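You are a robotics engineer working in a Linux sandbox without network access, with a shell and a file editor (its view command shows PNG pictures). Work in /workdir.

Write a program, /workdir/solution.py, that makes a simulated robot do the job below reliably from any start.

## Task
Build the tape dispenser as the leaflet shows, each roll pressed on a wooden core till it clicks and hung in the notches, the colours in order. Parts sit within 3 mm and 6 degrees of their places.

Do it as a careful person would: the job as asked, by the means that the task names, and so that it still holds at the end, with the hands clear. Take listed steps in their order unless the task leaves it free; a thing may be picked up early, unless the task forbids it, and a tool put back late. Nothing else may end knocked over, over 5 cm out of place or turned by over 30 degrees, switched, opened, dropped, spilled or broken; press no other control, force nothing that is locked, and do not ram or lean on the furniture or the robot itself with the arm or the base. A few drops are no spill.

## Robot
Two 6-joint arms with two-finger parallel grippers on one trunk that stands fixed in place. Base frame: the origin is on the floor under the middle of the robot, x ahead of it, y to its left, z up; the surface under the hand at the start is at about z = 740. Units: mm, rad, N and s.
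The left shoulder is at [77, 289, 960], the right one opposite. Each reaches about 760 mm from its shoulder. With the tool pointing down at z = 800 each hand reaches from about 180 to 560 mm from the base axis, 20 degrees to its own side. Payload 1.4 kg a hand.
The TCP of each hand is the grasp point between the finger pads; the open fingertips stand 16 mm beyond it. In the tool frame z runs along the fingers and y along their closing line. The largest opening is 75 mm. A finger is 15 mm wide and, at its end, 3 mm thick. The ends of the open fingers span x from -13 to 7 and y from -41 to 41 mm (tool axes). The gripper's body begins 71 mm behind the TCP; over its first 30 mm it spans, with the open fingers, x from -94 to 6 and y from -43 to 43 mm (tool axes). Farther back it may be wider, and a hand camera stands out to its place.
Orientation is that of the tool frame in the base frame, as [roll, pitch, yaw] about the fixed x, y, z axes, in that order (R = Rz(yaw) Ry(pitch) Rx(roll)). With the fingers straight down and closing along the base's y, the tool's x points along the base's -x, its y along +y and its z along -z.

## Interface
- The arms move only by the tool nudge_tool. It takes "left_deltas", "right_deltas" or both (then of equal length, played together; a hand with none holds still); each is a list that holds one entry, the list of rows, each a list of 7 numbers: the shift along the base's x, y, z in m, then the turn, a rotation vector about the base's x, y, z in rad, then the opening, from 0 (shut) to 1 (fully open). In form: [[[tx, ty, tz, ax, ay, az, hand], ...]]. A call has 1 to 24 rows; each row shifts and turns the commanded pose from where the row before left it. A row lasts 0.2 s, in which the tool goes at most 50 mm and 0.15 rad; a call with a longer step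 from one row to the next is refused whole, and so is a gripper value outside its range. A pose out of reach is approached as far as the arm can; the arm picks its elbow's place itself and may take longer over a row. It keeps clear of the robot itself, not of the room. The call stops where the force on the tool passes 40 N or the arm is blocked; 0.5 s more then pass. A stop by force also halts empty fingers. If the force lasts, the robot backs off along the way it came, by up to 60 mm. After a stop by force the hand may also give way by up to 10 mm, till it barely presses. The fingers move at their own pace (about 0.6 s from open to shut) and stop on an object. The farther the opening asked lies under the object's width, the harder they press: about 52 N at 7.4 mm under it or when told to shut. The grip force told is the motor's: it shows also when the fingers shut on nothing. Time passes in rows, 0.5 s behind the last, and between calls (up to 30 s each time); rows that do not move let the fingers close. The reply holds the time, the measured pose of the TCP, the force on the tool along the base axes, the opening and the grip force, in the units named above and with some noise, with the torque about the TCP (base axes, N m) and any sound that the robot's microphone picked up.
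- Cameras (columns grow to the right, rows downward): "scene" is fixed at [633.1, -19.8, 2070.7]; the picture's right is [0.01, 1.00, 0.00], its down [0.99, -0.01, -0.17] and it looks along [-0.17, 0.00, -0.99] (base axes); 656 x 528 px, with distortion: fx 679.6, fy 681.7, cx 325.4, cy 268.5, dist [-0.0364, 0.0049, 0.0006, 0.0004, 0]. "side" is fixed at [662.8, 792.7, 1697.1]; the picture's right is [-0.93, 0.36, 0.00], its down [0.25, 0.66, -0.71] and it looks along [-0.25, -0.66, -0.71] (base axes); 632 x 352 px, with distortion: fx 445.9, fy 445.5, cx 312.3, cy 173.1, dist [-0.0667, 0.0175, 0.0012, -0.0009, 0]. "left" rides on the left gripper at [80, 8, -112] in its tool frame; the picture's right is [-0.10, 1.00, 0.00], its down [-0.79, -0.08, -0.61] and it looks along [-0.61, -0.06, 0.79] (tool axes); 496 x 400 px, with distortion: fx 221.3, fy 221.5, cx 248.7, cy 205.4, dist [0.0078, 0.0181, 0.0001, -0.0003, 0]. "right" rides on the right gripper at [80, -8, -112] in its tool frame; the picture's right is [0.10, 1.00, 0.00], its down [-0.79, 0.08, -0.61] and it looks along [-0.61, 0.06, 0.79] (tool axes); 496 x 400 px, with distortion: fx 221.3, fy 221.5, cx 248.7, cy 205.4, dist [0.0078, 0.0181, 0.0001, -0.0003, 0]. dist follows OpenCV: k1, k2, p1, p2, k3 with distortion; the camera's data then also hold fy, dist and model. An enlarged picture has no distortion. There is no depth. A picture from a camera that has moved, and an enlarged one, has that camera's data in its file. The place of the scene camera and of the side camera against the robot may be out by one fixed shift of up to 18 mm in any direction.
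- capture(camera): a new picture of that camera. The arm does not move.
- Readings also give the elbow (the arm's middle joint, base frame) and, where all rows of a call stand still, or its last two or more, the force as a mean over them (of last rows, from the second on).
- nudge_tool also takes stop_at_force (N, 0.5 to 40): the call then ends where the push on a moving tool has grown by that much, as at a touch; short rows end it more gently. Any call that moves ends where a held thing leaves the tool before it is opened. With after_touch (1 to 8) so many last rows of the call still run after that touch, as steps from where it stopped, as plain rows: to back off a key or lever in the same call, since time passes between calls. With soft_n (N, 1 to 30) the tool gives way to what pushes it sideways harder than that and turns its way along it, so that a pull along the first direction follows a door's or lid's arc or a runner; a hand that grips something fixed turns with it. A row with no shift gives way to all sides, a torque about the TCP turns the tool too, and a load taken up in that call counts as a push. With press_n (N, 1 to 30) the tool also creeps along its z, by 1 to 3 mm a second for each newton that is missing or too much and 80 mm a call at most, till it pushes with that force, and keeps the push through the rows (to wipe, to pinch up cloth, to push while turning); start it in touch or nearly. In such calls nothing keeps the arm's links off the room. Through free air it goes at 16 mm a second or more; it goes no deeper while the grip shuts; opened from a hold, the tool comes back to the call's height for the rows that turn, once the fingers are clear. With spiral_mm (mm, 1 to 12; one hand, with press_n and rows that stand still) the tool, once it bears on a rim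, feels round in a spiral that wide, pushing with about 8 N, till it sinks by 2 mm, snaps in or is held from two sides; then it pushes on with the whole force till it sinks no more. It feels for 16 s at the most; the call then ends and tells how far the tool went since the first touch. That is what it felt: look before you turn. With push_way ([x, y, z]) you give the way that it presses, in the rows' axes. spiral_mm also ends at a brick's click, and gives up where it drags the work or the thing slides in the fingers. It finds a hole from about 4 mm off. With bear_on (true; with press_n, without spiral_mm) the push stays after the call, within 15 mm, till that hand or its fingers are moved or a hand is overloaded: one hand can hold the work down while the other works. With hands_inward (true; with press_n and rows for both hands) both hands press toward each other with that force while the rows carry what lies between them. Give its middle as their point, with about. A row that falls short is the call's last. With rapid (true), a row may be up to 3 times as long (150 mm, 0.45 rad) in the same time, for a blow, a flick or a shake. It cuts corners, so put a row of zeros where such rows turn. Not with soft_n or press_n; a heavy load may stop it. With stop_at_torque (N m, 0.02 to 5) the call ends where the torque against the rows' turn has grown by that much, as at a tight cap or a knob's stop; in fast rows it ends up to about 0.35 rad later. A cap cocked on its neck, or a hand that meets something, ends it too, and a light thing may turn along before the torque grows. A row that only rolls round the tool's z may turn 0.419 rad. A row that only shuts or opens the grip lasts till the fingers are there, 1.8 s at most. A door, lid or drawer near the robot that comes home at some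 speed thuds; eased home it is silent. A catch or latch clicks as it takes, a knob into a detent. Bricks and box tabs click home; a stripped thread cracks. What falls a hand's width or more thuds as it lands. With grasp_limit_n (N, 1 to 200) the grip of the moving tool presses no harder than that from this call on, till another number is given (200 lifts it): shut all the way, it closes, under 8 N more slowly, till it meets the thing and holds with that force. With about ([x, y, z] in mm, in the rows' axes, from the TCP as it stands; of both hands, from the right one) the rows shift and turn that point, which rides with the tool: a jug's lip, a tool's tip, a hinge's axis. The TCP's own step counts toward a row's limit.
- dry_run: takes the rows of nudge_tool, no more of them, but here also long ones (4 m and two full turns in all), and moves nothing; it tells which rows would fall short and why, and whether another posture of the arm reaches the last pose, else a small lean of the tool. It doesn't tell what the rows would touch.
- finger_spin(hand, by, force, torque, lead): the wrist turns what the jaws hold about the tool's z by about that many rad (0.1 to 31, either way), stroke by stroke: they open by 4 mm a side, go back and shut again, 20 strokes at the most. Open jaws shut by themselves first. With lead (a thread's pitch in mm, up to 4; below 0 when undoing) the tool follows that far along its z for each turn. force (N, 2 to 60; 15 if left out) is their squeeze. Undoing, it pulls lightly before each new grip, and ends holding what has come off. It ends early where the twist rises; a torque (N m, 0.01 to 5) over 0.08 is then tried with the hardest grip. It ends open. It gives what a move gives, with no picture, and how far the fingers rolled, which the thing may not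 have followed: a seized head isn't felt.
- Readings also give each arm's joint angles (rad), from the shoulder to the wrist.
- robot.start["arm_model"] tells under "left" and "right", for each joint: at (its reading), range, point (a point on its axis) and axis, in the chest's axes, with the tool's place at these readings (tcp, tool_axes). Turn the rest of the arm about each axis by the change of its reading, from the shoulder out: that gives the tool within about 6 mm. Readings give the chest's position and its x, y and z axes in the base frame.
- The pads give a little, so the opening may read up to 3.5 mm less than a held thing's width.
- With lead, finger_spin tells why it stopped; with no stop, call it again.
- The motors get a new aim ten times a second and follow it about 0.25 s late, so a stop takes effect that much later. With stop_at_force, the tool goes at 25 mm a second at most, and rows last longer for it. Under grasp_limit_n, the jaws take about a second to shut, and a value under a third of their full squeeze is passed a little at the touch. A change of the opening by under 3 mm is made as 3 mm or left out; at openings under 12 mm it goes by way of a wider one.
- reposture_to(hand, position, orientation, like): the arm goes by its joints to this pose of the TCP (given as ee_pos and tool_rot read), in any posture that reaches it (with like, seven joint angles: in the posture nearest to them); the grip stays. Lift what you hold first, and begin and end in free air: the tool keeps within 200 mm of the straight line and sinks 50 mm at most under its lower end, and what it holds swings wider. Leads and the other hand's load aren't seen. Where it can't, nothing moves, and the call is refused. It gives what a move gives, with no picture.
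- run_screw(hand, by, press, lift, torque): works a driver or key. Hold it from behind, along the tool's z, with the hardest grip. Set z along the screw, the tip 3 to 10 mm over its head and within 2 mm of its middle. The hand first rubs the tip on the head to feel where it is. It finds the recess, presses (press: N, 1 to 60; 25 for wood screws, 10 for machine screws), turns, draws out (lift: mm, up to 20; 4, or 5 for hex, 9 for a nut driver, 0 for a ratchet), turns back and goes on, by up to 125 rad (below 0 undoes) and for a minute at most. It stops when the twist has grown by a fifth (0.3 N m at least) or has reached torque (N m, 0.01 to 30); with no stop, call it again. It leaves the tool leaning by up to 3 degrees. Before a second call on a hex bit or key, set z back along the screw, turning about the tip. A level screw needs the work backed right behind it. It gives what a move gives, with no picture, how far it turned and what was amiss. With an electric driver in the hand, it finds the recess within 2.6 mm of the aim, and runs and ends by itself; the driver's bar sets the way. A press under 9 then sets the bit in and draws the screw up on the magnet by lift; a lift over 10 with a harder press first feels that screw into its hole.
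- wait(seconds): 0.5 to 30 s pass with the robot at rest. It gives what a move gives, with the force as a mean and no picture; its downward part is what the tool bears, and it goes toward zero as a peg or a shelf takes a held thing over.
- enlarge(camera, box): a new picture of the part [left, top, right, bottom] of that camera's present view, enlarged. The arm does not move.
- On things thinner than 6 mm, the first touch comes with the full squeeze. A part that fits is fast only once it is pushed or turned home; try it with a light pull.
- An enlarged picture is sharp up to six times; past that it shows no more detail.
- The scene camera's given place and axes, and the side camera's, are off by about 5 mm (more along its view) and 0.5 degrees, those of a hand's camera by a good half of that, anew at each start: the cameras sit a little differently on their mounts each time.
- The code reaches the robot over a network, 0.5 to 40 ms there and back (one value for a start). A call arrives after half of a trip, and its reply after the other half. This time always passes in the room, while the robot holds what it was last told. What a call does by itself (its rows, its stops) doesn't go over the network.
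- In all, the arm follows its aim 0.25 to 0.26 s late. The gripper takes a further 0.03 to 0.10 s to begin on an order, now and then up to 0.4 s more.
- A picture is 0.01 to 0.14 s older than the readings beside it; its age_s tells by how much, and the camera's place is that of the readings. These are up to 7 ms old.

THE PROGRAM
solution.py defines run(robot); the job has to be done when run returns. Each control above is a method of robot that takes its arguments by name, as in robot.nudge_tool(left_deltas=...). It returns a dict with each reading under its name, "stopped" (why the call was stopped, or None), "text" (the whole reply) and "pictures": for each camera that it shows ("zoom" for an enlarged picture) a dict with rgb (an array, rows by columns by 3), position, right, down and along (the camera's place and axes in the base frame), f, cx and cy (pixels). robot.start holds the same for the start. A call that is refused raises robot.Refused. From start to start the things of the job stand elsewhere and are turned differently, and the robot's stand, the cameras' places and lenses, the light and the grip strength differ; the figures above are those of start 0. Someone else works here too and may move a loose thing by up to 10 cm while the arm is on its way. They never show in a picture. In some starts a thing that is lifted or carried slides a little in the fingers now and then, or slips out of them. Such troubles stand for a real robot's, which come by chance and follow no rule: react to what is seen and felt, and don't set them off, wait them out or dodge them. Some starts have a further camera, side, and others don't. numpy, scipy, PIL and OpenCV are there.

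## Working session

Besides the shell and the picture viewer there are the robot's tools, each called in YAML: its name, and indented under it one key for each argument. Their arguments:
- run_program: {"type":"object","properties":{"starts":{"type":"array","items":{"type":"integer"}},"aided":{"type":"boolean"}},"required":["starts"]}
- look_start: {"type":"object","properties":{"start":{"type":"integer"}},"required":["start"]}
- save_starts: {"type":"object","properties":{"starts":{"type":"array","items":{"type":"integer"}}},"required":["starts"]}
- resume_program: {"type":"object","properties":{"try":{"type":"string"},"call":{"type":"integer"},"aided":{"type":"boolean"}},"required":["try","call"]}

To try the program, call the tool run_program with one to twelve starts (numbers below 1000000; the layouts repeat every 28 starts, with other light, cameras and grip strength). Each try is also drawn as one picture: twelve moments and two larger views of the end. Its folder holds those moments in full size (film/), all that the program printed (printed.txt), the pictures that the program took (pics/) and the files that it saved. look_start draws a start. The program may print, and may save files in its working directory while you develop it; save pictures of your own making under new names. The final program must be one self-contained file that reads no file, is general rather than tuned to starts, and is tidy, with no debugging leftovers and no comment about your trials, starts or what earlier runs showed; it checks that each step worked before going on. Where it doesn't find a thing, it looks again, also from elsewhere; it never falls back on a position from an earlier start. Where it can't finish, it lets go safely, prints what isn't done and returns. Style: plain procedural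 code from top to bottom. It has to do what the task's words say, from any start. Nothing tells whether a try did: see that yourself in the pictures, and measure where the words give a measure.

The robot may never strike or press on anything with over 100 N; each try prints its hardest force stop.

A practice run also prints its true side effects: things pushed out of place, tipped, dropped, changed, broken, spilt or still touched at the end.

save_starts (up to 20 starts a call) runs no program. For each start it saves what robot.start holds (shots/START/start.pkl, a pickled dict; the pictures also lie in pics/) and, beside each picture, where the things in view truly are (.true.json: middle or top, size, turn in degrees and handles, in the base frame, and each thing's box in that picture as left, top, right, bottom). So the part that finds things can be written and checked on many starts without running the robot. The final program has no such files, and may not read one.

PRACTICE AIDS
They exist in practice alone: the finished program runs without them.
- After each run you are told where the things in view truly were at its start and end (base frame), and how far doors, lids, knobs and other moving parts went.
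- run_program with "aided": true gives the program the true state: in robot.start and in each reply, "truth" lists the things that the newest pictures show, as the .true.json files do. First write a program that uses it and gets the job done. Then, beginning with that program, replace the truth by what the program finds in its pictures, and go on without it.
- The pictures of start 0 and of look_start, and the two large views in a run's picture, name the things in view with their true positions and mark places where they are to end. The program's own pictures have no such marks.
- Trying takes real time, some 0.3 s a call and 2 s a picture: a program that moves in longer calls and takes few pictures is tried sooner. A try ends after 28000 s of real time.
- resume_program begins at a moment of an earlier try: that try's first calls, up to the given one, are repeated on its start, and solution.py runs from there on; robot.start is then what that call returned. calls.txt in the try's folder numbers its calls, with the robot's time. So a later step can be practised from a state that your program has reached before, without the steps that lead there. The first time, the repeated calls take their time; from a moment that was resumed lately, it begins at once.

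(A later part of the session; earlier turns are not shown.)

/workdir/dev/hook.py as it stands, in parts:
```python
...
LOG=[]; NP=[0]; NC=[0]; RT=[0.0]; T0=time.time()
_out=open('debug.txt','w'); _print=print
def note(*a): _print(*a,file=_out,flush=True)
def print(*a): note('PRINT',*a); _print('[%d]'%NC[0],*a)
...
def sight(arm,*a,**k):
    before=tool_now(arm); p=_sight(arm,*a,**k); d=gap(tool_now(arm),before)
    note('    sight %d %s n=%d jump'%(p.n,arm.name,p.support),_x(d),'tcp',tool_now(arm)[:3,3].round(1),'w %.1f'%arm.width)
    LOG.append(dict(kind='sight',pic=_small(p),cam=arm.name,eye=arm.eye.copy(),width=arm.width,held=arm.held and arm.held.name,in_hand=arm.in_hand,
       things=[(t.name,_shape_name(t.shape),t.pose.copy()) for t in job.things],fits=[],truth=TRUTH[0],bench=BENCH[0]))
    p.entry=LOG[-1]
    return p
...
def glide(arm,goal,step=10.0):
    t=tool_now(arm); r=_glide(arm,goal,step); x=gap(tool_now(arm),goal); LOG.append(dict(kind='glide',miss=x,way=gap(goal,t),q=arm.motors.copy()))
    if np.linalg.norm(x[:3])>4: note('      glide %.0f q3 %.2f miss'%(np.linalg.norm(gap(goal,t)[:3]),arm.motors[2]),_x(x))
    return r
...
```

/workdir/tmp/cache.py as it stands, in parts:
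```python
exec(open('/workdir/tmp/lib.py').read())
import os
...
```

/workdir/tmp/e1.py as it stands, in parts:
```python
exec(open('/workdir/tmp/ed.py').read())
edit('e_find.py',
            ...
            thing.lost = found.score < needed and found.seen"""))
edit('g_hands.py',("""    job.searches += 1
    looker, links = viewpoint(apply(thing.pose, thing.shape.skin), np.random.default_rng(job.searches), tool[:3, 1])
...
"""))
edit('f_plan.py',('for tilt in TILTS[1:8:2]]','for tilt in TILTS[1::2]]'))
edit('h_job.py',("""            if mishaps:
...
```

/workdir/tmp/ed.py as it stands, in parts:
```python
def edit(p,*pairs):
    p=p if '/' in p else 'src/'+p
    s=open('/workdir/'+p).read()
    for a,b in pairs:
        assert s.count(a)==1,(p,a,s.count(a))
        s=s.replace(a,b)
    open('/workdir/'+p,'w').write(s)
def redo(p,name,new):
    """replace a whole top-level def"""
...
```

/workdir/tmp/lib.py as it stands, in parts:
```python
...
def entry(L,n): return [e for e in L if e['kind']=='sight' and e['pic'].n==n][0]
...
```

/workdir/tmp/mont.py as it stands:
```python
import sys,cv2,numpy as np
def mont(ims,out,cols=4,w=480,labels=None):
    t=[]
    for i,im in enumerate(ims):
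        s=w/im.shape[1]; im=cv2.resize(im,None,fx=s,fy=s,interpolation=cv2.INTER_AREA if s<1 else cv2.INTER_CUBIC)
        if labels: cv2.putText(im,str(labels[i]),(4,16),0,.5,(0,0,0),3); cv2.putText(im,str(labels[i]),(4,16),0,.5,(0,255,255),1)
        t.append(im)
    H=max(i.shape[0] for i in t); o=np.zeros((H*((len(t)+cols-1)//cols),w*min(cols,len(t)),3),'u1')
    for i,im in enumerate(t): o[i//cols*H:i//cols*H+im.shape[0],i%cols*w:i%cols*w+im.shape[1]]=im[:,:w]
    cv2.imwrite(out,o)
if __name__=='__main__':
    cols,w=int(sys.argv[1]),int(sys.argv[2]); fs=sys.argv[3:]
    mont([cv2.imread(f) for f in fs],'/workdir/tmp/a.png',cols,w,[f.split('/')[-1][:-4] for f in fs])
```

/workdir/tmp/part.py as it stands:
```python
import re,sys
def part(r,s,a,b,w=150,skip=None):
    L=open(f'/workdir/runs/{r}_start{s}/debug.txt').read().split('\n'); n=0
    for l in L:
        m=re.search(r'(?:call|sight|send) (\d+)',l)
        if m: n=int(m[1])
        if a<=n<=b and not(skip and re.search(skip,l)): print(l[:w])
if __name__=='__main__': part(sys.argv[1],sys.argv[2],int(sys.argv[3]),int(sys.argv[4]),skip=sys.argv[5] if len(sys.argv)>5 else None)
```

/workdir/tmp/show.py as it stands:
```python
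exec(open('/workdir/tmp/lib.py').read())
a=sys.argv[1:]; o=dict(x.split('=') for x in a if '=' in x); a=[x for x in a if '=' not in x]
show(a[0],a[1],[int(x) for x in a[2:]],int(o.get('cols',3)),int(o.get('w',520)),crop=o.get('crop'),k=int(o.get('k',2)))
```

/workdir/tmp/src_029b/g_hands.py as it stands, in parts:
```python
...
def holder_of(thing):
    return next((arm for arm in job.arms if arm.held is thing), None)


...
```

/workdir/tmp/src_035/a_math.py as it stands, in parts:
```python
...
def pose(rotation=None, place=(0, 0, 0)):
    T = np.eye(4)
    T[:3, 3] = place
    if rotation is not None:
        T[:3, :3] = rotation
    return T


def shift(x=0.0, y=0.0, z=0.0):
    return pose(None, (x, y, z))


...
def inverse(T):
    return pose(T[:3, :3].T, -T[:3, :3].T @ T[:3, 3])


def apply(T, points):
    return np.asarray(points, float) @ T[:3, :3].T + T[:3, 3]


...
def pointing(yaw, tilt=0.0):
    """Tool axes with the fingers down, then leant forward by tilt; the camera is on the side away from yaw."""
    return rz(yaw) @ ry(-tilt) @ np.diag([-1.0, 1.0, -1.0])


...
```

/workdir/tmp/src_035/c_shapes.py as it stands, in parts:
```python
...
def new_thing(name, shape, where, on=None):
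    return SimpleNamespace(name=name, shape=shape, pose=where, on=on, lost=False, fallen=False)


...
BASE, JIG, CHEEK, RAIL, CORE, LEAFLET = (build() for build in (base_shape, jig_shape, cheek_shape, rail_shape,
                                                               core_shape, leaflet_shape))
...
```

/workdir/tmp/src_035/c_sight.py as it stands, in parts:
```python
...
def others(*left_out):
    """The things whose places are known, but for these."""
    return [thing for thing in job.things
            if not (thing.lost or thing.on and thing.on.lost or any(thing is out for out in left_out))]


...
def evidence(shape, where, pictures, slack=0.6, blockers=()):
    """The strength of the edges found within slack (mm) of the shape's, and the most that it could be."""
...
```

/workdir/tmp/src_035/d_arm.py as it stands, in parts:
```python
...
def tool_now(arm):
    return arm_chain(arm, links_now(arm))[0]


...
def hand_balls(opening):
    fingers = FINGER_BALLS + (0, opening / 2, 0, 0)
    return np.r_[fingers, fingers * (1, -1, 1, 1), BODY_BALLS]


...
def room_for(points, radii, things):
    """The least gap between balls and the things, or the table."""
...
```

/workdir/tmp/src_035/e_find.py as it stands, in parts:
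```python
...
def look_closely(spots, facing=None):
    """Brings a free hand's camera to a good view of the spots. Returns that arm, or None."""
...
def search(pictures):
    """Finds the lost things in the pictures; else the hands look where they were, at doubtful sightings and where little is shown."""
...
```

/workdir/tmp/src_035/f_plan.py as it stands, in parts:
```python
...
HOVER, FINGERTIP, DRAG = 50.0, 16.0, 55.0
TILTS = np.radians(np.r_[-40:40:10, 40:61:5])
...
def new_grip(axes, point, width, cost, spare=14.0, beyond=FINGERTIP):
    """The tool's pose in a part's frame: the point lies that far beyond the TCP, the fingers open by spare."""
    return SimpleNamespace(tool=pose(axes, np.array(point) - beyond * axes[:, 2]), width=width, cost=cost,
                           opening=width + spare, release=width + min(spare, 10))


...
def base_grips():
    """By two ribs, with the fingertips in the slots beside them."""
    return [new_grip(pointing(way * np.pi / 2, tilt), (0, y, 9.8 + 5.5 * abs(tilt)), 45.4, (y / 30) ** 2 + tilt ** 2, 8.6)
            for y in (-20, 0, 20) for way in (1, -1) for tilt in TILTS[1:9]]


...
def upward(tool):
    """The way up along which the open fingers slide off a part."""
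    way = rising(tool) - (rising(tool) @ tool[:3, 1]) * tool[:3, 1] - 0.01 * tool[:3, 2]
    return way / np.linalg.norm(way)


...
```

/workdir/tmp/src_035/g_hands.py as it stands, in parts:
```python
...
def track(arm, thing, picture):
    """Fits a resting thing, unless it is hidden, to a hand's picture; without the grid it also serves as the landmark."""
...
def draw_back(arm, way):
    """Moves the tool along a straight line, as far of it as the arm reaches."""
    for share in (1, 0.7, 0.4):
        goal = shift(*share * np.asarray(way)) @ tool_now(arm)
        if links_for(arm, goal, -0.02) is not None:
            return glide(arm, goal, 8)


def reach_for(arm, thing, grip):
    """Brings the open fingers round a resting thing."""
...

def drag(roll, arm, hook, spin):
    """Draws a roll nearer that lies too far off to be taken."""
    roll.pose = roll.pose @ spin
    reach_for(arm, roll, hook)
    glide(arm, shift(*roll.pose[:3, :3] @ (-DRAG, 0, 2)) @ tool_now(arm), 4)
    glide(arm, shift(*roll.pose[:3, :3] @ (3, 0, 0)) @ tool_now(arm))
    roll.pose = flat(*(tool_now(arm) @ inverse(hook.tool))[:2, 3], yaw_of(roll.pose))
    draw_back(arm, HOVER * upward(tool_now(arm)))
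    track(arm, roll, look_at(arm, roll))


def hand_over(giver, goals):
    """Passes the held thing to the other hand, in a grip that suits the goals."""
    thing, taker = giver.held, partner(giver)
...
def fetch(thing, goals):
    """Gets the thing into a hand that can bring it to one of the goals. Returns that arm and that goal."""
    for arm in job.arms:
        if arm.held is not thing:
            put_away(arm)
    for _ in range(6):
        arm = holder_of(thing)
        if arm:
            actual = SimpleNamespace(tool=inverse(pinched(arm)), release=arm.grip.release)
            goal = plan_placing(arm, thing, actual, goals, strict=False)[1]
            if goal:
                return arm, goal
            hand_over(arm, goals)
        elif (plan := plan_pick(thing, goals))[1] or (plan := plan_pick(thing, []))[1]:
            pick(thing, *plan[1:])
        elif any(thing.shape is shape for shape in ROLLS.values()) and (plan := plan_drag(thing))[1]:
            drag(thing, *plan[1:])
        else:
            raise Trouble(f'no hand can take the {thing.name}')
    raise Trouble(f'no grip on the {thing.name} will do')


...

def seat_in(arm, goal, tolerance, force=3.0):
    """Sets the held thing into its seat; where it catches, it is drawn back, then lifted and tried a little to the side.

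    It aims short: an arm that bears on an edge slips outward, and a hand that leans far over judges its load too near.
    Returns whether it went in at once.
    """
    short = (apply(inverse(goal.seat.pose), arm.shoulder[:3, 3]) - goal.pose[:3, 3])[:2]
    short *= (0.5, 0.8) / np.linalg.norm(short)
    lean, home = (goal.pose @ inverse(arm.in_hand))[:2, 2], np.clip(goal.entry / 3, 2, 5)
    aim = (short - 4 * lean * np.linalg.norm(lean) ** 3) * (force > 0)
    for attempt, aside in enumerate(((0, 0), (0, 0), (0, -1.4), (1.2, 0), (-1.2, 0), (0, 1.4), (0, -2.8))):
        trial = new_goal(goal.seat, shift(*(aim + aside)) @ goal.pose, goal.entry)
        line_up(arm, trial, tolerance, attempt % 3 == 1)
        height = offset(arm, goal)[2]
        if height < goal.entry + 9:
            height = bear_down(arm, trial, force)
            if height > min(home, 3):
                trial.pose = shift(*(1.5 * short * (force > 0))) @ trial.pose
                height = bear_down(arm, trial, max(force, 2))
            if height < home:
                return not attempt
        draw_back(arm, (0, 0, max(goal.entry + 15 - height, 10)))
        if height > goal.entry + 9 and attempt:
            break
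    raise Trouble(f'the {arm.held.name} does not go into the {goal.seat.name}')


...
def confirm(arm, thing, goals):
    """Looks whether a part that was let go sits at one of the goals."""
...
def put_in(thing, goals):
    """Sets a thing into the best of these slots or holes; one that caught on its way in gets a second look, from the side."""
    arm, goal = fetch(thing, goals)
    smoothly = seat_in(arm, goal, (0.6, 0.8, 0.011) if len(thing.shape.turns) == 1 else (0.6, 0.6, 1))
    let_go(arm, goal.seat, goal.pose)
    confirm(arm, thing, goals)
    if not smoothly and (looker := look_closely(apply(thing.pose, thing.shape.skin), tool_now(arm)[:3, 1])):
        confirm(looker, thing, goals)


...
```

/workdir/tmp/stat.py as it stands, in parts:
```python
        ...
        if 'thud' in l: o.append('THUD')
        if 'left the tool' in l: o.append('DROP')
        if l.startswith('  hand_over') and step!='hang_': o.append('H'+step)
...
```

```bash
cd /workdir && cat > tmp/basepick.py <<'E'
exec(open('/workdir/tmp/lib.py').read())
import re
for f in sorted(glob.glob('runs/02[789]*/debug.txt')+glob.glob('runs/03*/debug.txt')):
    L=open(f).read().split('\n'); I=[i for i,l in enumerate(L) if l.startswith('  pick base')]
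    if not I: continue
    R=None
    for i in I:
        seg=[]
        for l in L[i+1:]:
            if re.match(r'  (pick|let_go)|look_again',l): break
            seg.append(l)
        drop=[l for l in seg if 'TROUBLE' in l or 'left the tool' in l]
        m=[re.search(r'tilt (\d+) w ([\d.]+) in-hand (.*)',l) for l in seg if 'in-hand' in l]
        s=[re.search(r'sight (\d+) .*tcp \[(.*?)\]',l) for l in seg if 'sight' in l]
        if R is None: R=pickle.load(open(f.replace('debug.txt','log.pkl'),'rb'))
        try: e=entry(R,int(s[1].group(1)))
        except Exception: continue
        tool=e['pic'].pose@inverse(e['eye']); b=[p for n,_,p in e['things'] if n=='base'][0]; t=inverse(b)@tool
        print(f.split('/')[1][:3],f.split('/')[1][9:],L[i].split()[2][0],'tilt %3.0f'%(np.degrees(np.arccos(-t[2,2]))*np.sign(-t[2,0])),'tip y %3.0f'%apply(t,(0,0,16))[1],m[0].group(2)+' '+m[0].group(3) if m else '','DROP '+drop[0][6:60] if drop else '')
E
python tmp/basepick.py
```

```text
030 180 l tilt  30 tip y   1 46.2 [0.2 0.1 1.1 | -0.1 -0.8 0.1] 
030 180 r tilt  30 tip y  -2 46.2 [0.4 -0.0 1.7 | -0.0 -0.2 -0.1] 
030 194 r tilt  10 tip y  -0 46.2 [-0.5 -0.0 1.0 | 0.0 0.1 0.1] 
030 198 r tilt  -0 tip y  -1 46.4 [0.1 0.0 -0.5 | 0.0 -0.2 0.0] 
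030 199 r tilt   0 tip y   1 46.5 [-0.7 0.1 -1.5 | -0.1 -0.1 0.0] 
030 200 r tilt   0 tip y  -0 46.2 [-0.5 0.0 0.3 | 0.0 -0.3 0.0] 
031 227 r tilt  -1 tip y  -2 46.4 [0.0 0.0 0.9 | -0.0 -0.2 0.1] 
031 250 r tilt  10 tip y   0  
031 250 r tilt  10 tip y  -0 46.2 [0.1 0.0 1.1 | -0.0 0.2 0.1] 
031 255 r tilt  -0 tip y  -1 46.2 [0.2 0.0 0.8 | 0.0 -0.1 0.0] 
032 228 r tilt   0 tip y   0 46.2 [0.7 0.0 -0.2 | 0.0 -0.3 -0.0] 
032 233 r tilt  40 tip y   3 46.1 [0.1 -0.0 -0.2 | -0.0 -0.0 0.0] 
034 261 r tilt  40 tip y   2 46.2 [-1.6 0.0 -0.4 | -0.0 -0.2 0.0] 
034 261 l tilt  10 tip y  -0  DROP send 128 TROUBLE w 0.0 ['stopped in row 6 (left hand):
034 261 l tilt  10 tip y  -0 46.3 [-0.1 0.1 -0.2 | -0.0 -0.0 0.0] 
034 261 l tilt  10 tip y   2 46.3 [-0.8 0.1 -0.3 | -0.1 -0.0 0.1] 
034 261 l tilt  10 tip y   2 46.3 [-0.1 0.1 -0.1 | -0.0 -0.0 0.0] 
034 261 l tilt  10 tip y   2 46.3 [0.1 0.1 -0.2 | -0.0 -0.0 0.1] 
034 261 l tilt  10 tip y   1 46.3 [-0.5 0.1 -0.2 | -0.1 0.0 0.1] 
034 261 l tilt  11 tip y   2 46.3 [-0.3 0.1 -0.5 | -0.0 0.3 0.1] 
034 261 l tilt  11 tip y   2  DROP send 269 TROUBLE w 0.0 ['stopped in row 9 (left hand):
034 261 l tilt  10 tip y  -2 46.3 [-0.0 0.1 -1.2 | -0.0 0.1 0.0] 
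034 261 l tilt  11 tip y   1 46.3 [-0.3 0.1 0.1 | -0.0 -0.1 0.0] 
034 261 l tilt  10 tip y   0 46.2 [0.8 0.1 1.2 | -0.0 0.1 0.0] 
034 261 l tilt  10 tip y   2  DROP send 349 TROUBLE w 0.0 ['stopped in row 5 (left hand):
034 261 l tilt  10 tip y  -1 46.3 [-1.6 0.1 0.1 | -0.0 -0.4 0.1] 
034 261 l tilt  10 tip y  -0 46.3 [-0.9 0.1 -0.9 | -0.0 0.0 0.1] 
034 261 l tilt  10 tip y   1 46.3 [-0.5 0.1 0.6 | -0.0 -0.0 0.0] 
034 261 l tilt  10 tip y   2 46.3 [-0.6 0.1 -1.2 | -0.0 -0.2 0.0] 
034 264 l tilt  30 tip y   1 46.2 [0.5 0.0 0.2 | 0.0 -0.1 0.0] 
034 264 r tilt  30 tip y  -2 46.2 [-1.1 -0.1 -0.6 | 0.0 -0.3 -0.0] 
035 283 r tilt  -0 tip y  -3 46.3 [-0.5 -0.0 0.3 | 0.0 -0.3 -0.1] 
035 292 l tilt  30 tip y  -0 46.2 [-1.2 0.1 -0.0 | -0.1 -0.3 0.1] 
035 292 r tilt  30 tip y  -2 46.2 [0.8 -0.0 0.8 | 0.0 0.1 0.0] DROP send 97 TROUBLE w 0.0 ['stopped in row 3 (right hand):
035 294 r tilt  10 tip y  -0 46.2 [0.6 0.0 -1.0 | -0.0 0.1 0.1] 
035 297 r tilt  -0 tip y  -1 46.6 [-0.5 0.1 -0.9 | 0.0 -0.7 0.0] 
035 299 r tilt  10 tip y   1  DROP send 66 TROUBLE w 0.0 ['stopped in row 7 (right hand):
035 299 r tilt  10 tip y   1 46.2 [-1.0 -0.0 0.5 | 0.0 -0.5 0.0] 
035 302 r tilt  10 tip y   2 46.2 [-1.2 0.1 -1.1 | -0.0 -0.6 -0.0] 
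035 306 r tilt  10 tip y  -2 46.2 [0.3 -0.0 0.6 | 0.0 -0.0 -0.1] 
```

```bash
cd /workdir && cat > tmp/slides.py <<'E'
exec(open('/workdir/tmp/lib.py').read())
for f in sorted(sum((glob.glob(f'runs/{r}*/log.pkl') for r in sys.argv[1:]),[])):
    R=pickle.load(open(f,'rb')); last={}; out=[]; n=0
    for e in R:
        if e['kind']!='sight' or not e.get('truth') or e['bench'] is None: continue
        if not e['held']: last.pop(e['cam'],None); continue
        tool=e['pic'].pose@inverse(e['eye']); key=e['held'].replace(' roll',' tape'); T=e['truth']['things'] if isinstance(e['truth'],dict) else e['truth']
        c=[apply(inverse(tool),apply(inverse(e['bench']),q['centre'])) for q in T if key in q['name']]
        if not c or e['pic'].support<150: continue
        c=min(c,key=np.linalg.norm)
        if e['cam'] in last and last[e['cam']][0]==key:
            d=c-last[e['cam']][1]; n+=1
            if np.linalg.norm(d)>2.6: out.append('%s@%d %s'%(key[:6],e['pic'].n,(tool[:3,:3]@d).round(0)))
        else:
            d=c-apply(e['in_hand'],[eval(s).middle for nm,s,p in e['things'] if nm==e['held']][0])
            if np.linalg.norm(d)>3: out.append('%s first@%d %s'%(key[:6],e['pic'].n,(tool[:3,:3]@d).round(0)))
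        last[e['cam']]=(key,c)
    if out: print(f[5:18],n,'; '.join(out))
E
python tmp/slides.py 030 031 035 034
```

```text
030_start195/ 71 yellow@375 [ 2. -1. -4.]; yellow@377 [-2.  1.  2.]
031_start230/ 65 cheek@139 [-0. -0. -6.]
031_start249/ 77 cheek first@68 [-1.  1. -5.]
031_start250/ 73 cheek@168 [ 0.  0. -4.]
034_start265/ 19 cheek@199 [-0.  1. -5.]
035_start292/ 72 cheek@156 [-0. -0. -3.]; cheek@174 [-1. -2. -3.]; cheek@176 [1. 2. 3.]
035_start299/ 86 cheek@112 [ 0.  1. -6.]; cheek@131 [-0.  0. -3.]; cheek@233 [ 0.  1. -5.]
```

```bash
cd /workdir && grep -n -A4 "^FINGER_BALLS" src/c_shapes.py | cut -c1-200; python tmp/part.py 035 292 186 206 send | cut -c1-180 | head -24; echo ....; python tmp/part.py 035 292 310 360 'send|glide' | cut -c1-180 | head -50
```

```text
  let_go left base  (call 186, t 400, real 1376)
  confirm left cheek  (call 188, t 404, real 1378)
    sight 189 left n=1106 jump [0.4 -1.0 -0.4 | -0.1 -0.0 -0.0] tcp [333.1 110.3  99.8] w 20.2
      fit base 0.83/657 [-0.0 -0.4 -0.0 | 0.0 0.0 -0.0] +- [0.1 0.1 0.1] ERR [-0.45  0.41 -0.22] tilt 0/0.0
      fit cheek 0.62/308 [-1.0 -0.8 -0.0 | 0.0 0.7 0.2] +- [0.2 0.3 0.2] ERR [-1.18 -0.4  -0.26] tilt 0/0.7
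  confirm left cheek  (call 191, t 410, real 1385)
    sight 192 left n=1690 jump [-0.4 0.1 -0.3 | -0.0 0.1 0.1] tcp [260.6  94.8  82.5] w 74.5
      fit base 0.81/558 [-0.1 -0.3 0.1 | 0.0 0.0 -0.1] +- [0.1 0.1 0.1] ERR [-0.52  0.15 -0.17] tilt 0/0.0
      fit cheek 0.38/272 [0.6 0.3 0.0 | -0.0 0.1 -0.0] +- [0.6 0.2 0.2] ERR [-0.57 -0.43 -0.21] tilt 0/0.8
      fit cheek 0.52/275 [-4.1 1.1 0.0 | -0.0 -0.0 6.2] +- [0.8 0.3 0.2] ERR [-5.39  0.43 -0.19] tilt 0/0.7
PRINT mishap: the cheek is not where it was
look_again   (call 192, t 410, real 1385)
search   (call 200, t 418, real 1395)
fit_part cheek  (call 200, t 418, real 1395)
  pick cheek left  (call 200, t 418, real 1395)
    sight 204 left n=819 jump [-0.2 -0.3 1.6 | 0.1 -0.1 0.0] tcp [109.6 181.6  97.3] w 23.8
      fit cheek 0.66/236 [-0.1 -0.3 -0.0 | -0.0 -0.2 -0.1] +- [0.3 0.3 0.2] ERR [-0.07 -0.47 -0.02] tilt 0/0.2
    sight 206 left n=654 jump [0.6 -0.5 -1.7 | -0.2 -0.0 -0.1] tcp [110.8 179.1  76.8] w 23.8
      fit cheek 0.69/241 [0.2 -0.1 -0.0 | 0.0 -0.2 -0.1] +- [0.3 0.3 0.2] ERR [ 0.03 -0.6  -0.02] tilt 0/0.5
      glide 50 q3 1.09 miss [-0.7 -1.0 -4.2 | -0.6 0.1 0.1]
....
    sight 312 right n=308 jump [-0.6 0.7 0.8 | 0.3 0.2 0.0] tcp [640.3 287.3  40.1] w 0.0
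      fit red roll 0.85/196 [1.1 2.0 -0.0 | 0.0 -0.0 0.0] +- [0.3 0.2 0.1] ERR [-0.82 -0.29  0.49] tilt 0/0.0
drag red roll right  (call 312, t 586, real 1581)
    sight 316 right n=144 jump [-0.3 0.3 1.2 | 0.2 0.0 0.0] tcp [644.4 292.7  52.2] w 0.0
      fit red roll 0.86/211 [0.1 0.0 -0.0 | 0.0 -0.0 0.0] +- [0.2 0.2 0.1] ERR [-0.86 -0.15  0.49] tilt 0/0.0
    sight 318 right n=100 jump [0.3 -0.8 -1.1 | -0.2 -0.0 -0.0] tcp [645.7 307.9  40.8] w 0.0
      fit red roll 0.80/186 [-0.2 0.0 -0.0 | 0.0 -0.0 -0.0] +- [0.2 0.2 0.1] ERR [-0.86 -0.31  0.49] tilt 0/0.0
    sight 323 right n=304 jump [-0.2 0.6 0.3 | 0.1 0.0 0.0] tcp [644.4 241.5  53.5] w 0.0
      fit red roll 0.27/195 [1.4 5.5 0.0 | 0.0 -0.0 0.0] +- [0.5 0.7 0.1] ERR [ -8.32 -39.52   0.51] tilt 0/0.0
      fit red roll 0.26/194 [1.6 6.7 0.0 | 0.0 -0.0 -0.0] +- [0.5 0.6 0.1] ERR [ -9.52 -39.34   0.5 ] tilt 0/0.0
PRINT mishap: the red roll is not where it was
look_again   (call 323, t 615, real 1599)
search   (call 331, t 622, real 1610)
press_roll red roll red  (call 331, t 622, real 1612)
stand_core red roll  (call 331, t 622, real 1612)
drag red roll right  (call 331, t 622, real 1618)
    sight 335 right n=240 jump [-0.1 0.2 1.0 | 0.1 0.0 -0.0] tcp [638.9 282.3  54.7] w 0.0
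      fit red roll 0.85/205 [-0.2 0.6 -0.0 | 0.0 -0.0 0.0] +- [0.2 0.2 0.1] ERR [-1.07  0.33  0.5 ] tilt 0/0.0
    sight 337 right n=187 jump [0.7 -0.5 -1.0 | -0.1 -0.1 -0.0] tcp [640.4 293.7  38.9] w 0.0
      fit red roll 0.84/187 [-0.1 -0.2 -0.0 | 0.0 -0.0 -0.0] +- [0.2 0.2 0.1] ERR [-0.93  0.22  0.49] tilt 0/0.0
    sight 344 right n=399 jump [-0.5 0.3 0.4 | 0.1 0.0 0.0] tcp [630.  228.8  50.1] w 0.0
      fit red roll 0.22/204 [-0.6 -0.6 -0.0 | 0.0 0.0 -0.0] +- [0.6 0.8 0.1] ERR [ -5.71 -38.92   0.5 ] tilt 0/0.0
      fit red roll 0.35/184 [10.2 16.2 0.0 | 0.0 0.0 0.0] +- [0.5 0.6 0.1] ERR [-20.43 -25.37   0.5 ] tilt 0/0.0
PRINT mishap: the red roll is not where it was
look_again   (call 344, t 653, real 1640)
search   (call 352, t 660, real 1652)
press_roll red roll red  (call 352, t 660, real 1654)
stand_core red roll  (call 352, t 660, real 1654)
drag red roll right  (call 352, t 660, real 1661)
    sight 356 right n=368 jump [0.1 0.1 0.5 | 0.1 -0.0 -0.0] tcp [637.6 265.7  53.4] w 0.0
      fit red roll 0.84/203 [-0.2 0.4 -0.0 | 0.0 -0.0 0.0] +- [0.2 0.2 0.1] ERR [-0.68 -0.34  0.5 ] tilt 0/0.0
    sight 358 right n=279 jump [0.5 -0.4 -0.6 | -0.1 -0.0 -0.0] tcp [639.  276.8  37.9] w 0.0
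      fit red roll 0.84/184 [0.0 0.0 -0.0 | 0.0 -0.0 -0.0] +- [0.2 0.2 0.1] ERR [-0.7  -0.3   0.49] tilt 0/0.0
```

```bash
cd /workdir && grep -n -A3 "FINGER_BALLS =" src/c_shapes.py | cut -c1-200; python tmp/part.py 035 292 296 385 'xx' | grep -E "drag|glide|send|PRINT|pick|fit red roll 0.[0-9]+/.*tilt 0/0.0$" | grep -v "fit red" | cut -c1-180 | head -50; grep -h -A12 "^drag" runs/030_start180/debug.txt | cut -c1-150 | head -30; python tmp/show.py 035 292 192 318 323 w=500
```

```text
drag red roll right  (call 297, t 550, real 1546)
      glide 50 q3 1.50 miss [0.8 -4.6 -10.1 | -1.5 0.2 -0.0]
drag red roll right  (call 312, t 586, real 1581)
PRINT mishap: the red roll is not where it was
drag red roll right  (call 331, t 622, real 1618)
      glide 55 q3 1.53 miss [1.1 -2.5 -4.3 | -0.8 -0.0 -0.0]
PRINT mishap: the red roll is not where it was
drag red roll right  (call 352, t 660, real 1661)
      glide 55 q3 1.62 miss [-0.2 -1.4 -3.9 | -0.4 0.0 0.0]
  pick red roll right  (call 365, t 693, real 1683)
      glide 50 q3 0.87 miss [0.1 -0.8 -4.1 | -0.4 0.1 -0.0]
drag red roll right  (call 249, t 465, real 806)
    sight 255 right n=0 jump [-0.0 0.0 0.0 | -0.0 0.0 -0.0] tcp [638.1 339.   50.5] w 0.0
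      fit red roll 0.82/194 [-0.4 -1.8 -1.1 | 0.0 -0.0 0.0] +- [1.2 0.7 0.8] ERR [ 1.36 -0.42 -0.54] tilt 0/0.0
    sight 257 right n=0 jump [0.0 -0.0 -0.0 | 0.0 0.0 0.0] tcp [641.3 353.4  36.4] w 0.0
      fit red roll 0.79/172 [0.9 -0.4 -0.4 | 0.0 -0.0 -0.0] +- [1.2 0.7 0.8] ERR [1.34 0.54 0.1 ] tilt 0/0.0
      glide 50 q3 1.50 miss [0.1 -3.3 -9.2 | -1.3 0.1 -0.2]
    sight 267 right n=299 jump [-0.4 0.4 -0.8 | 0.1 0.2 0.1] tcp [640.  287.2  40.7] w 0.0
      fit red roll 0.83/197 [3.1 2.3 -0.0 | 0.0 0.0 0.0] +- [0.3 0.2 0.1] ERR [-0.84 -0.66  0.5 ] tilt 0/0.0
drag red roll right  (call 267, t 504, real 838)
    sight 271 right n=140 jump [-0.9 0.5 1.4 | 0.2 0.1 0.1] tcp [644.5 293.2  52.3] w 0.0
      fit red roll 0.83/209 [0.9 -0.3 -0.0 | 0.0 -0.0 -0.0] +- [0.2 0.2 0.1] ERR [-0.55  0.2   0.49] tilt 0/0.0
    sight 273 right n=90 jump [0.1 -0.4 -0.5 | -0.1 -0.0 -0.0] tcp [645.4 308.4  38.9] w 0.0
      fit red roll 0.79/187 [-0.3 -0.3 -0.0 | 0.0 -0.0 0.0] +- [0.2 0.2 0.1] ERR [-0.28 -0.07  0.49] tilt 0/0.0
      glide 55 q3 1.51 miss [-0.6 3.5 2.4 | 0.9 -0.0 0.0]
      glide 50 q3 1.75 miss [-0.6 -4.0 -9.1 | -1.2 0.0 0.0]
    sight 282 right n=284 jump [-0.3 -0.0 0.6 | 0.1 0.0 0.0] tcp [644.1 242.3  48.1] w 0.0
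      fit red roll 0.21/199 [0.9 4.6 0.0 | -0.0 0.0 0.0] +- [0.8 0.5 0.1] ERR [ -6.72 -21.52   0.51] tilt 0/0.0
      fit red roll 0.84/213 [21.7 -2.3 -0.0 | 0.0 -0.0 0.0] +- [0.2 0.2 0.1] ERR [ 0.17 -0.75  0.5 ] tilt 0/0.0
drag red roll right  (call 282, t 538, real 866)
    sight 285 right n=354 jump [-0.8 0.2 1.1 | 0.1 0.1 0.1] tcp [638.2 266.7  50.8] w 0.0
      fit red roll 0.84/206 [0.1 -0.0 -0.0 | 0.0 -0.0 0.0] +- [0.2 0.2 0.1] ERR [ 0.22 -0.62  0.49] tilt 0/0.0
    sight 287 right n=242 jump [0.1 -0.3 0.1 | -0.0 0.0 -0.0] tcp [642.  282.9  42.4] w 0.0
      fit red roll 0.78/186 [0.1 0.1 -0.0 | 0.0 -0.0 0.0] +- [0.2 0.2 0.1] ERR [ 0.18 -0.56  0.49] tilt 0/0.0
      glide 55 q3 1.61 miss [0.6 -2.4 -5.5 | -0.9 -0.3 0.0]
    sight 293 right n=481 jump [0.2 0.0 0.2 | 0.0 -0.0 -0.0] tcp [631.3 215.2  48.5] w 0.0
      fit red roll 0.28/205 [3.3 -1.0 0.0 | -0.0 0.0 0.0] +- [0.5 0.7 0.1] ERR [ -5.85 -31.23   0.5 ] tilt 0/0.0
      fit red roll 0.84/212 [35.3 -0.7 -0.0 | 0.0 0.0 0.0] +- [0.3 0.2 0.1] ERR [-0.56  0.4   0.5 ] tilt 0/0.0
  pick red roll right  (call 293, t 561, real 879)
    sight 297 right n=278 jump [0.1 -0.7 -0.7 | -0.1 -0.1 0.0] tcp [641.9 284.8  68.5] w 66.0
      fit red roll 0.83/214 [-0.3 -0.4 -0.0 | 0.0 0.0 -0.0] +- [0.2 0.2 0.1] ERR [-0.24  0.08  0.49] tilt 0/0.0
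```

View /workdir/tmp/a.png

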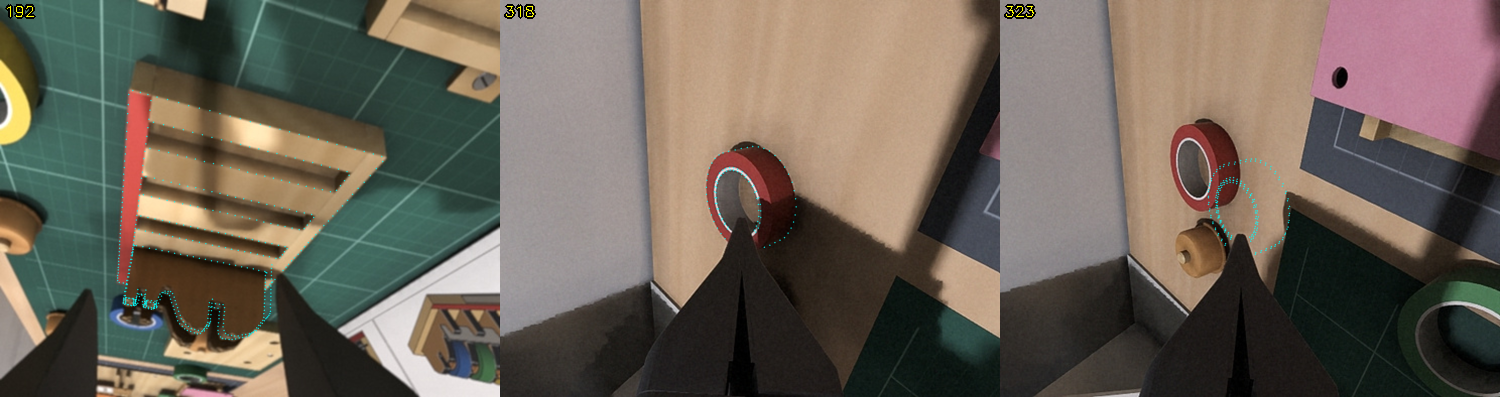

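```bash
cd /workdir && for a in "260 506 514" "286 230 237" "302 270 278"; do set -- $a; python tmp/part.py 035 $1 $2 $3 'send|glide' | cut -c1-170 | grep -B7 PRINT; echo; done; python tmp/part.py 035 291 350 440 'send|glide|fit |sight|hold' | cut -c1-170; grep -n "FINGER_BALLS" src/c_shapes.py | cut -c1-250
```

```text
    sight 510 right n=2000 jump [-0.1 -0.3 0.1 | -0.1 0.0 -0.0] tcp [524.8 216.8  85.2] w 40.6
      fit jig 0.86/284 [0.0 0.0 -0.0 | 0.0 -0.0 -0.0] +- [0.1 0.1 0. ] 
      fit core 0.71/140 [-0.3 0.8 -0.0 | -0.0 -0.0 -0.0] +- [0.2 0.2 0.1] ERR [ 0.31  0.44 -0.08] tilt 0/0.0
  pick blue roll right  (call 510, t 918, real 1815)
    sight 513 right n=1703 jump [0.7 0.2 -0.3 | -0.0 -0.1 0.0] tcp [450.3  12.9  70.9] w 65.5
      fit blue roll 0.20/247 [1.5 -5.7 0.0 | 0.0 0.0 0.0] +- [0.6 0.4 0.1] ERR [ 36.32 -45.3    0.54] tilt 0/0.0
      fit blue roll 0.25/245 [11.4 -6.9 0.0 | 0.0 -0.0 0.0] +- [0.4 0.3 0.1] ERR [ 26.5  -44.14   0.54] tilt 0/0.0
PRINT mishap: the blue roll is not where it was

stand_core red roll  (call 231, t 425, real 1321)
  pick core right  (call 231, t 425, real 1326)
    sight 234 right n=1602 jump [0.0 0.1 0.4 | -0.1 0.1 -0.0] tcp [256.   21.3  74.3] w 50.2
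      fit core 0.79/126 [-0.3 -0.0 -0.0 | -0.0 -0.0 0.0] +- [0.2 0.2 0.1] ERR [ 0.65  0.11 -0.27] tilt 0/0.0
    sight 236 right n=1647 jump [0.1 -0.6 0.0 | -0.1 -0.0 -0.1] tcp [255.7  20.2  57.9] w 50.2
      fit core 0.28/128 [2.2 -3.0 0.0 | 0.0 0.0 -0.0] +- [0.5 0.5 0.1] ERR [ -4.54 -67.28  -0.27] tilt 20/0.0
      fit core 0.33/127 [-16.1 -7.4 -0.0 | -0.0 -0.0 -0.0] +- [0.4 0.4 0.1] ERR [ 10.74 -78.41  -0.27] tilt 20/0.0
PRINT mishap: the core is not where it was

stand_core red roll  (call 270, t 464, real 1436)
  pick red roll right  (call 270, t 464, real 1438)
    sight 275 right n=563 jump [-1.4 -2.5 -0.3 | -0.4 0.5 0.0] tcp [623.9 257.7  69.8] w 66.3
      fit red roll 0.85/246 [-0.2 0.0 -0.0 | -0.0 -0.0 0.0] +- [0.1 0.1 0.1] ERR [-0.39 -0.2   0.49] tilt 0/0.0
    sight 277 right n=608 jump [0.2 -0.6 -0.1 | -0.0 -0.0 0.0] tcp [625.7 259.2  52.7] w 66.3
      fit red roll 0.16/244 [0.2 1.8 0.0 | -0.0 0.0 0.0] +- [0.4 0.6 0.1] ERR [-23.37  56.61   0.49] tilt 0/0.0
      fit red roll 0.24/250 [-31.5 -1.7 -0.0 | 0.0 0.0 -0.0] +- [0.3 0.6 0.1] ERR [-19.85  24.86   0.49] tilt 0/0.0
PRINT mishap: the red roll is not where it was

   -> tilt 9 w 46.3 in-hand [0.5 -0.0 0.6 | 0.0 -0.3 -0.0]
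  line_up left False  (call 360, t 668, real 1608)
   -> [-0.6 0.3 20.1 | 0.1 0.0 0.1]
  bear_down left 5  (call 366, t 673, real 1615)
   -> [-0.1 0.3 0.4 | 0.0 0.1 0.1] F [-4.  4.  6.]
  bear_down left 15  (call 367, t 677, real 1619)
   -> [-0.3 -1.4 -0.9 | -0.8 0.1 0.1] F [ 1. -1. 15.]
  bear_down left 25  (call 368, t 680, real 1623)
   -> [-0.3 -2.4 -3.3 | -0.5 0.1 0.0] F [-2.  2. 23.]
hang_roll yellow roll -14.5  (call 372, t 686, real 1632)
  hand_over left  (call 372, t 686, real 1632)
PRINT mishap: the yellow roll cannot be handed over
look_again   (call 372, t 686, real 1635)
search   (call 380, t 697, real 1653)
hang_roll yellow roll -14.5  (call 380, t 697, real 1653)
  hand_over left  (call 380, t 697, real 1653)
PRINT mishap: the yellow roll cannot be handed over
  line_up left False  (call 380, t 697, real 1656)
   -> [0.1 -0.1 7.8 | -0.0 0.0 -0.1]
  bear_down left 3.0  (call 387, t 713, real 1678)
   -> [0.1 -0.3 -0.4 | -0.1 0.0 -0.1] F [-1.  3.  5.]
  let_go left jig  (call 388, t 716, real 1681)
  confirm left yellow roll  (call 390, t 719, real 1682)
look_again   (call 391, t 719, real 1683)
search   (call 399, t 728, real 1695)
hang_roll yellow roll -14.5  (call 399, t 728, real 1695)
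  pick yellow roll right  (call 399, t 728, real 1697)
   -> tilt 29 w 46.2 in-hand [-0.6 0.0 0.8 | -0.0 0.1 0.0]
  line_up right False  (call 411, t 753, real 1717)
   -> [-0.5 -0.3 32.3 | -0.1 -0.1 0.1]
  bear_down right 0  (call 418, t 764, real 1731)
   -> [-2.1 -0.4 3.8 | 0.1 0.5 0.1] F [-2. -2.  3.]
  bear_down right 2  (call 419, t 770, real 1737)
   -> [-2.0 0.5 2.7 | 0.1 0.7 0.1] F [1. 1. 4.]
  let_go right base  (call 420, t 772, real 1740)
  confirm right yellow roll  (call 422, t 775, real 1742)
press_roll green roll green  (call 423, t 775, real 1743)
stand_core green roll  (call 423, t 775, real 1743)
  pick core right  (call 423, t 775, real 1747)
   -> tilt 19 w 30.0 in-hand [-1.2 -0.0 -1.6 | -0.0 0.3 0.0]
  line_up right False  (call 436, t 798, real 1765)
241:JAWS, FINGER_BALLS, BODY_BALLS = jaws_shape(), finger_balls(), body_balls()
```

```bash
cd /workdir && sed -n '/^def finger_balls/,/^def body_balls/p' src/c_shapes.py; python - <<'E'
exec(open('/workdir/tmp/lib.py').read())
b=new_thing('',BASE,np.eye(4))
for low in (9.8,8.2,7.6,7.2):
    out=[]
    for tilt in TILTS[1:9]:
        g=new_grip(pointing(np.pi/2,tilt),(0,0,low+5.5*abs(tilt)),45.4,0,8.6); B=hand_balls(g.opening)
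        out.append(room_for(apply(g.tool,B[:,:3]),B[:,3],[b]))
    print(low,np.round(out,1))
E
```

```text
def finger_balls():
    """Balls (x, y, z, radius) on the skin of one finger, y counted from its inner face."""
    balls = []
    for z in (16, 12, 8, 4, 0, -5, -10, -15, -21, -28, -36, -44, -52, -60, -68):
        reach, thickness = finger_section(z)
        for x in np.linspace(reach, 6, int((6 - reach) / (4 + 0.14 * (16 - z))) + 2):
            balls += [(x, y, z, 0.04 * (16 - z)) for y in (0, thickness)]
    return np.array(balls)


def body_balls():
9.8 [2.2 2.  1.9 1.8 1.7 1.7 1.7 1.8]
8.2 [0.6 0.4 0.3 0.2 0.1 0.1 0.1 0.2]
7.6 [-0.  -0.2 -0.3 -0.4 -0.5 -0.5 -0.5 -0.4]
7.2 [-0.4 -0.6 -0.7 -0.8 -0.9 -0.9 -0.9 -0.8]
```

```bash
cd /workdir && python - <<'E'
exec(open('/workdir/tmp/ed.py').read())
edit('f_plan.py',('(0, y, 9.8 + 5.5 * abs(tilt))','(0, y, 8.7 + 5.5 * abs(tilt))'))
edit('g_hands.py',("""    Returns whether it went in at once.
""",""),("                return not attempt\n","                return\n"),
("; one that caught on its way in gets a second look, from the side.",'.'),("    smoothly = seat_in(","    seat_in("),
("""    if not smoothly and (looker := look_closely(apply(thing.pose, thing.shape.skin), tool_now(arm)[:3, 1])):
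        confirm(looker, thing, goals)
""",""),
("""    for _ in range(6):
        arm = holder_of(thing)""","""    for _ in range(8):
        arm = holder_of(thing)"""))
redo('g_hands.py','drag','''
def drag(roll, arm, hook, spin):
    """Draws a roll nearer that lies too far off to be taken, and looks how far it has come along."""
    roll.pose = roll.pose @ spin
    reach_for(arm, roll, hook)
    glide(arm, shift(*roll.pose[:3, :3] @ (-DRAG, 0, -1.5)) @ tool_now(arm), 4)
    glide(arm, shift(*roll.pose[:3, :3] @ (3, 0, 2)) @ tool_now(arm))
    places = [roll.pose @ shift(-way, aside) for way in np.arange(0, DRAG + 5, 5) for aside in (-5, 0, 5)]
    draw_back(arm, HOVER * upward(tool_now(arm)))
    picture = sight(arm, np.concatenate([apply(place, roll.shape.corners) for place in places]))
    roll.pose = max(places, key=lambda place: evidence(roll.shape, place, [picture], 2.5, others(roll))[0])
    track(arm, roll, picture)
''')
s=open('dev/drop.py').read()
print(s[-200:])
E
./mk.sh dev/hook.py dev/drop.py
```

```text
:
    h=int(abs(robot.start['pictures']['scene']['position'][0])*1000); _rng[0]=np.random.default_rng(h)
    MODE[0]=MODES
    _run2(robot)
FINAL_LOOK=False
MODES=('spool',); WHERE='lift'; MAXDROPS=2
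```

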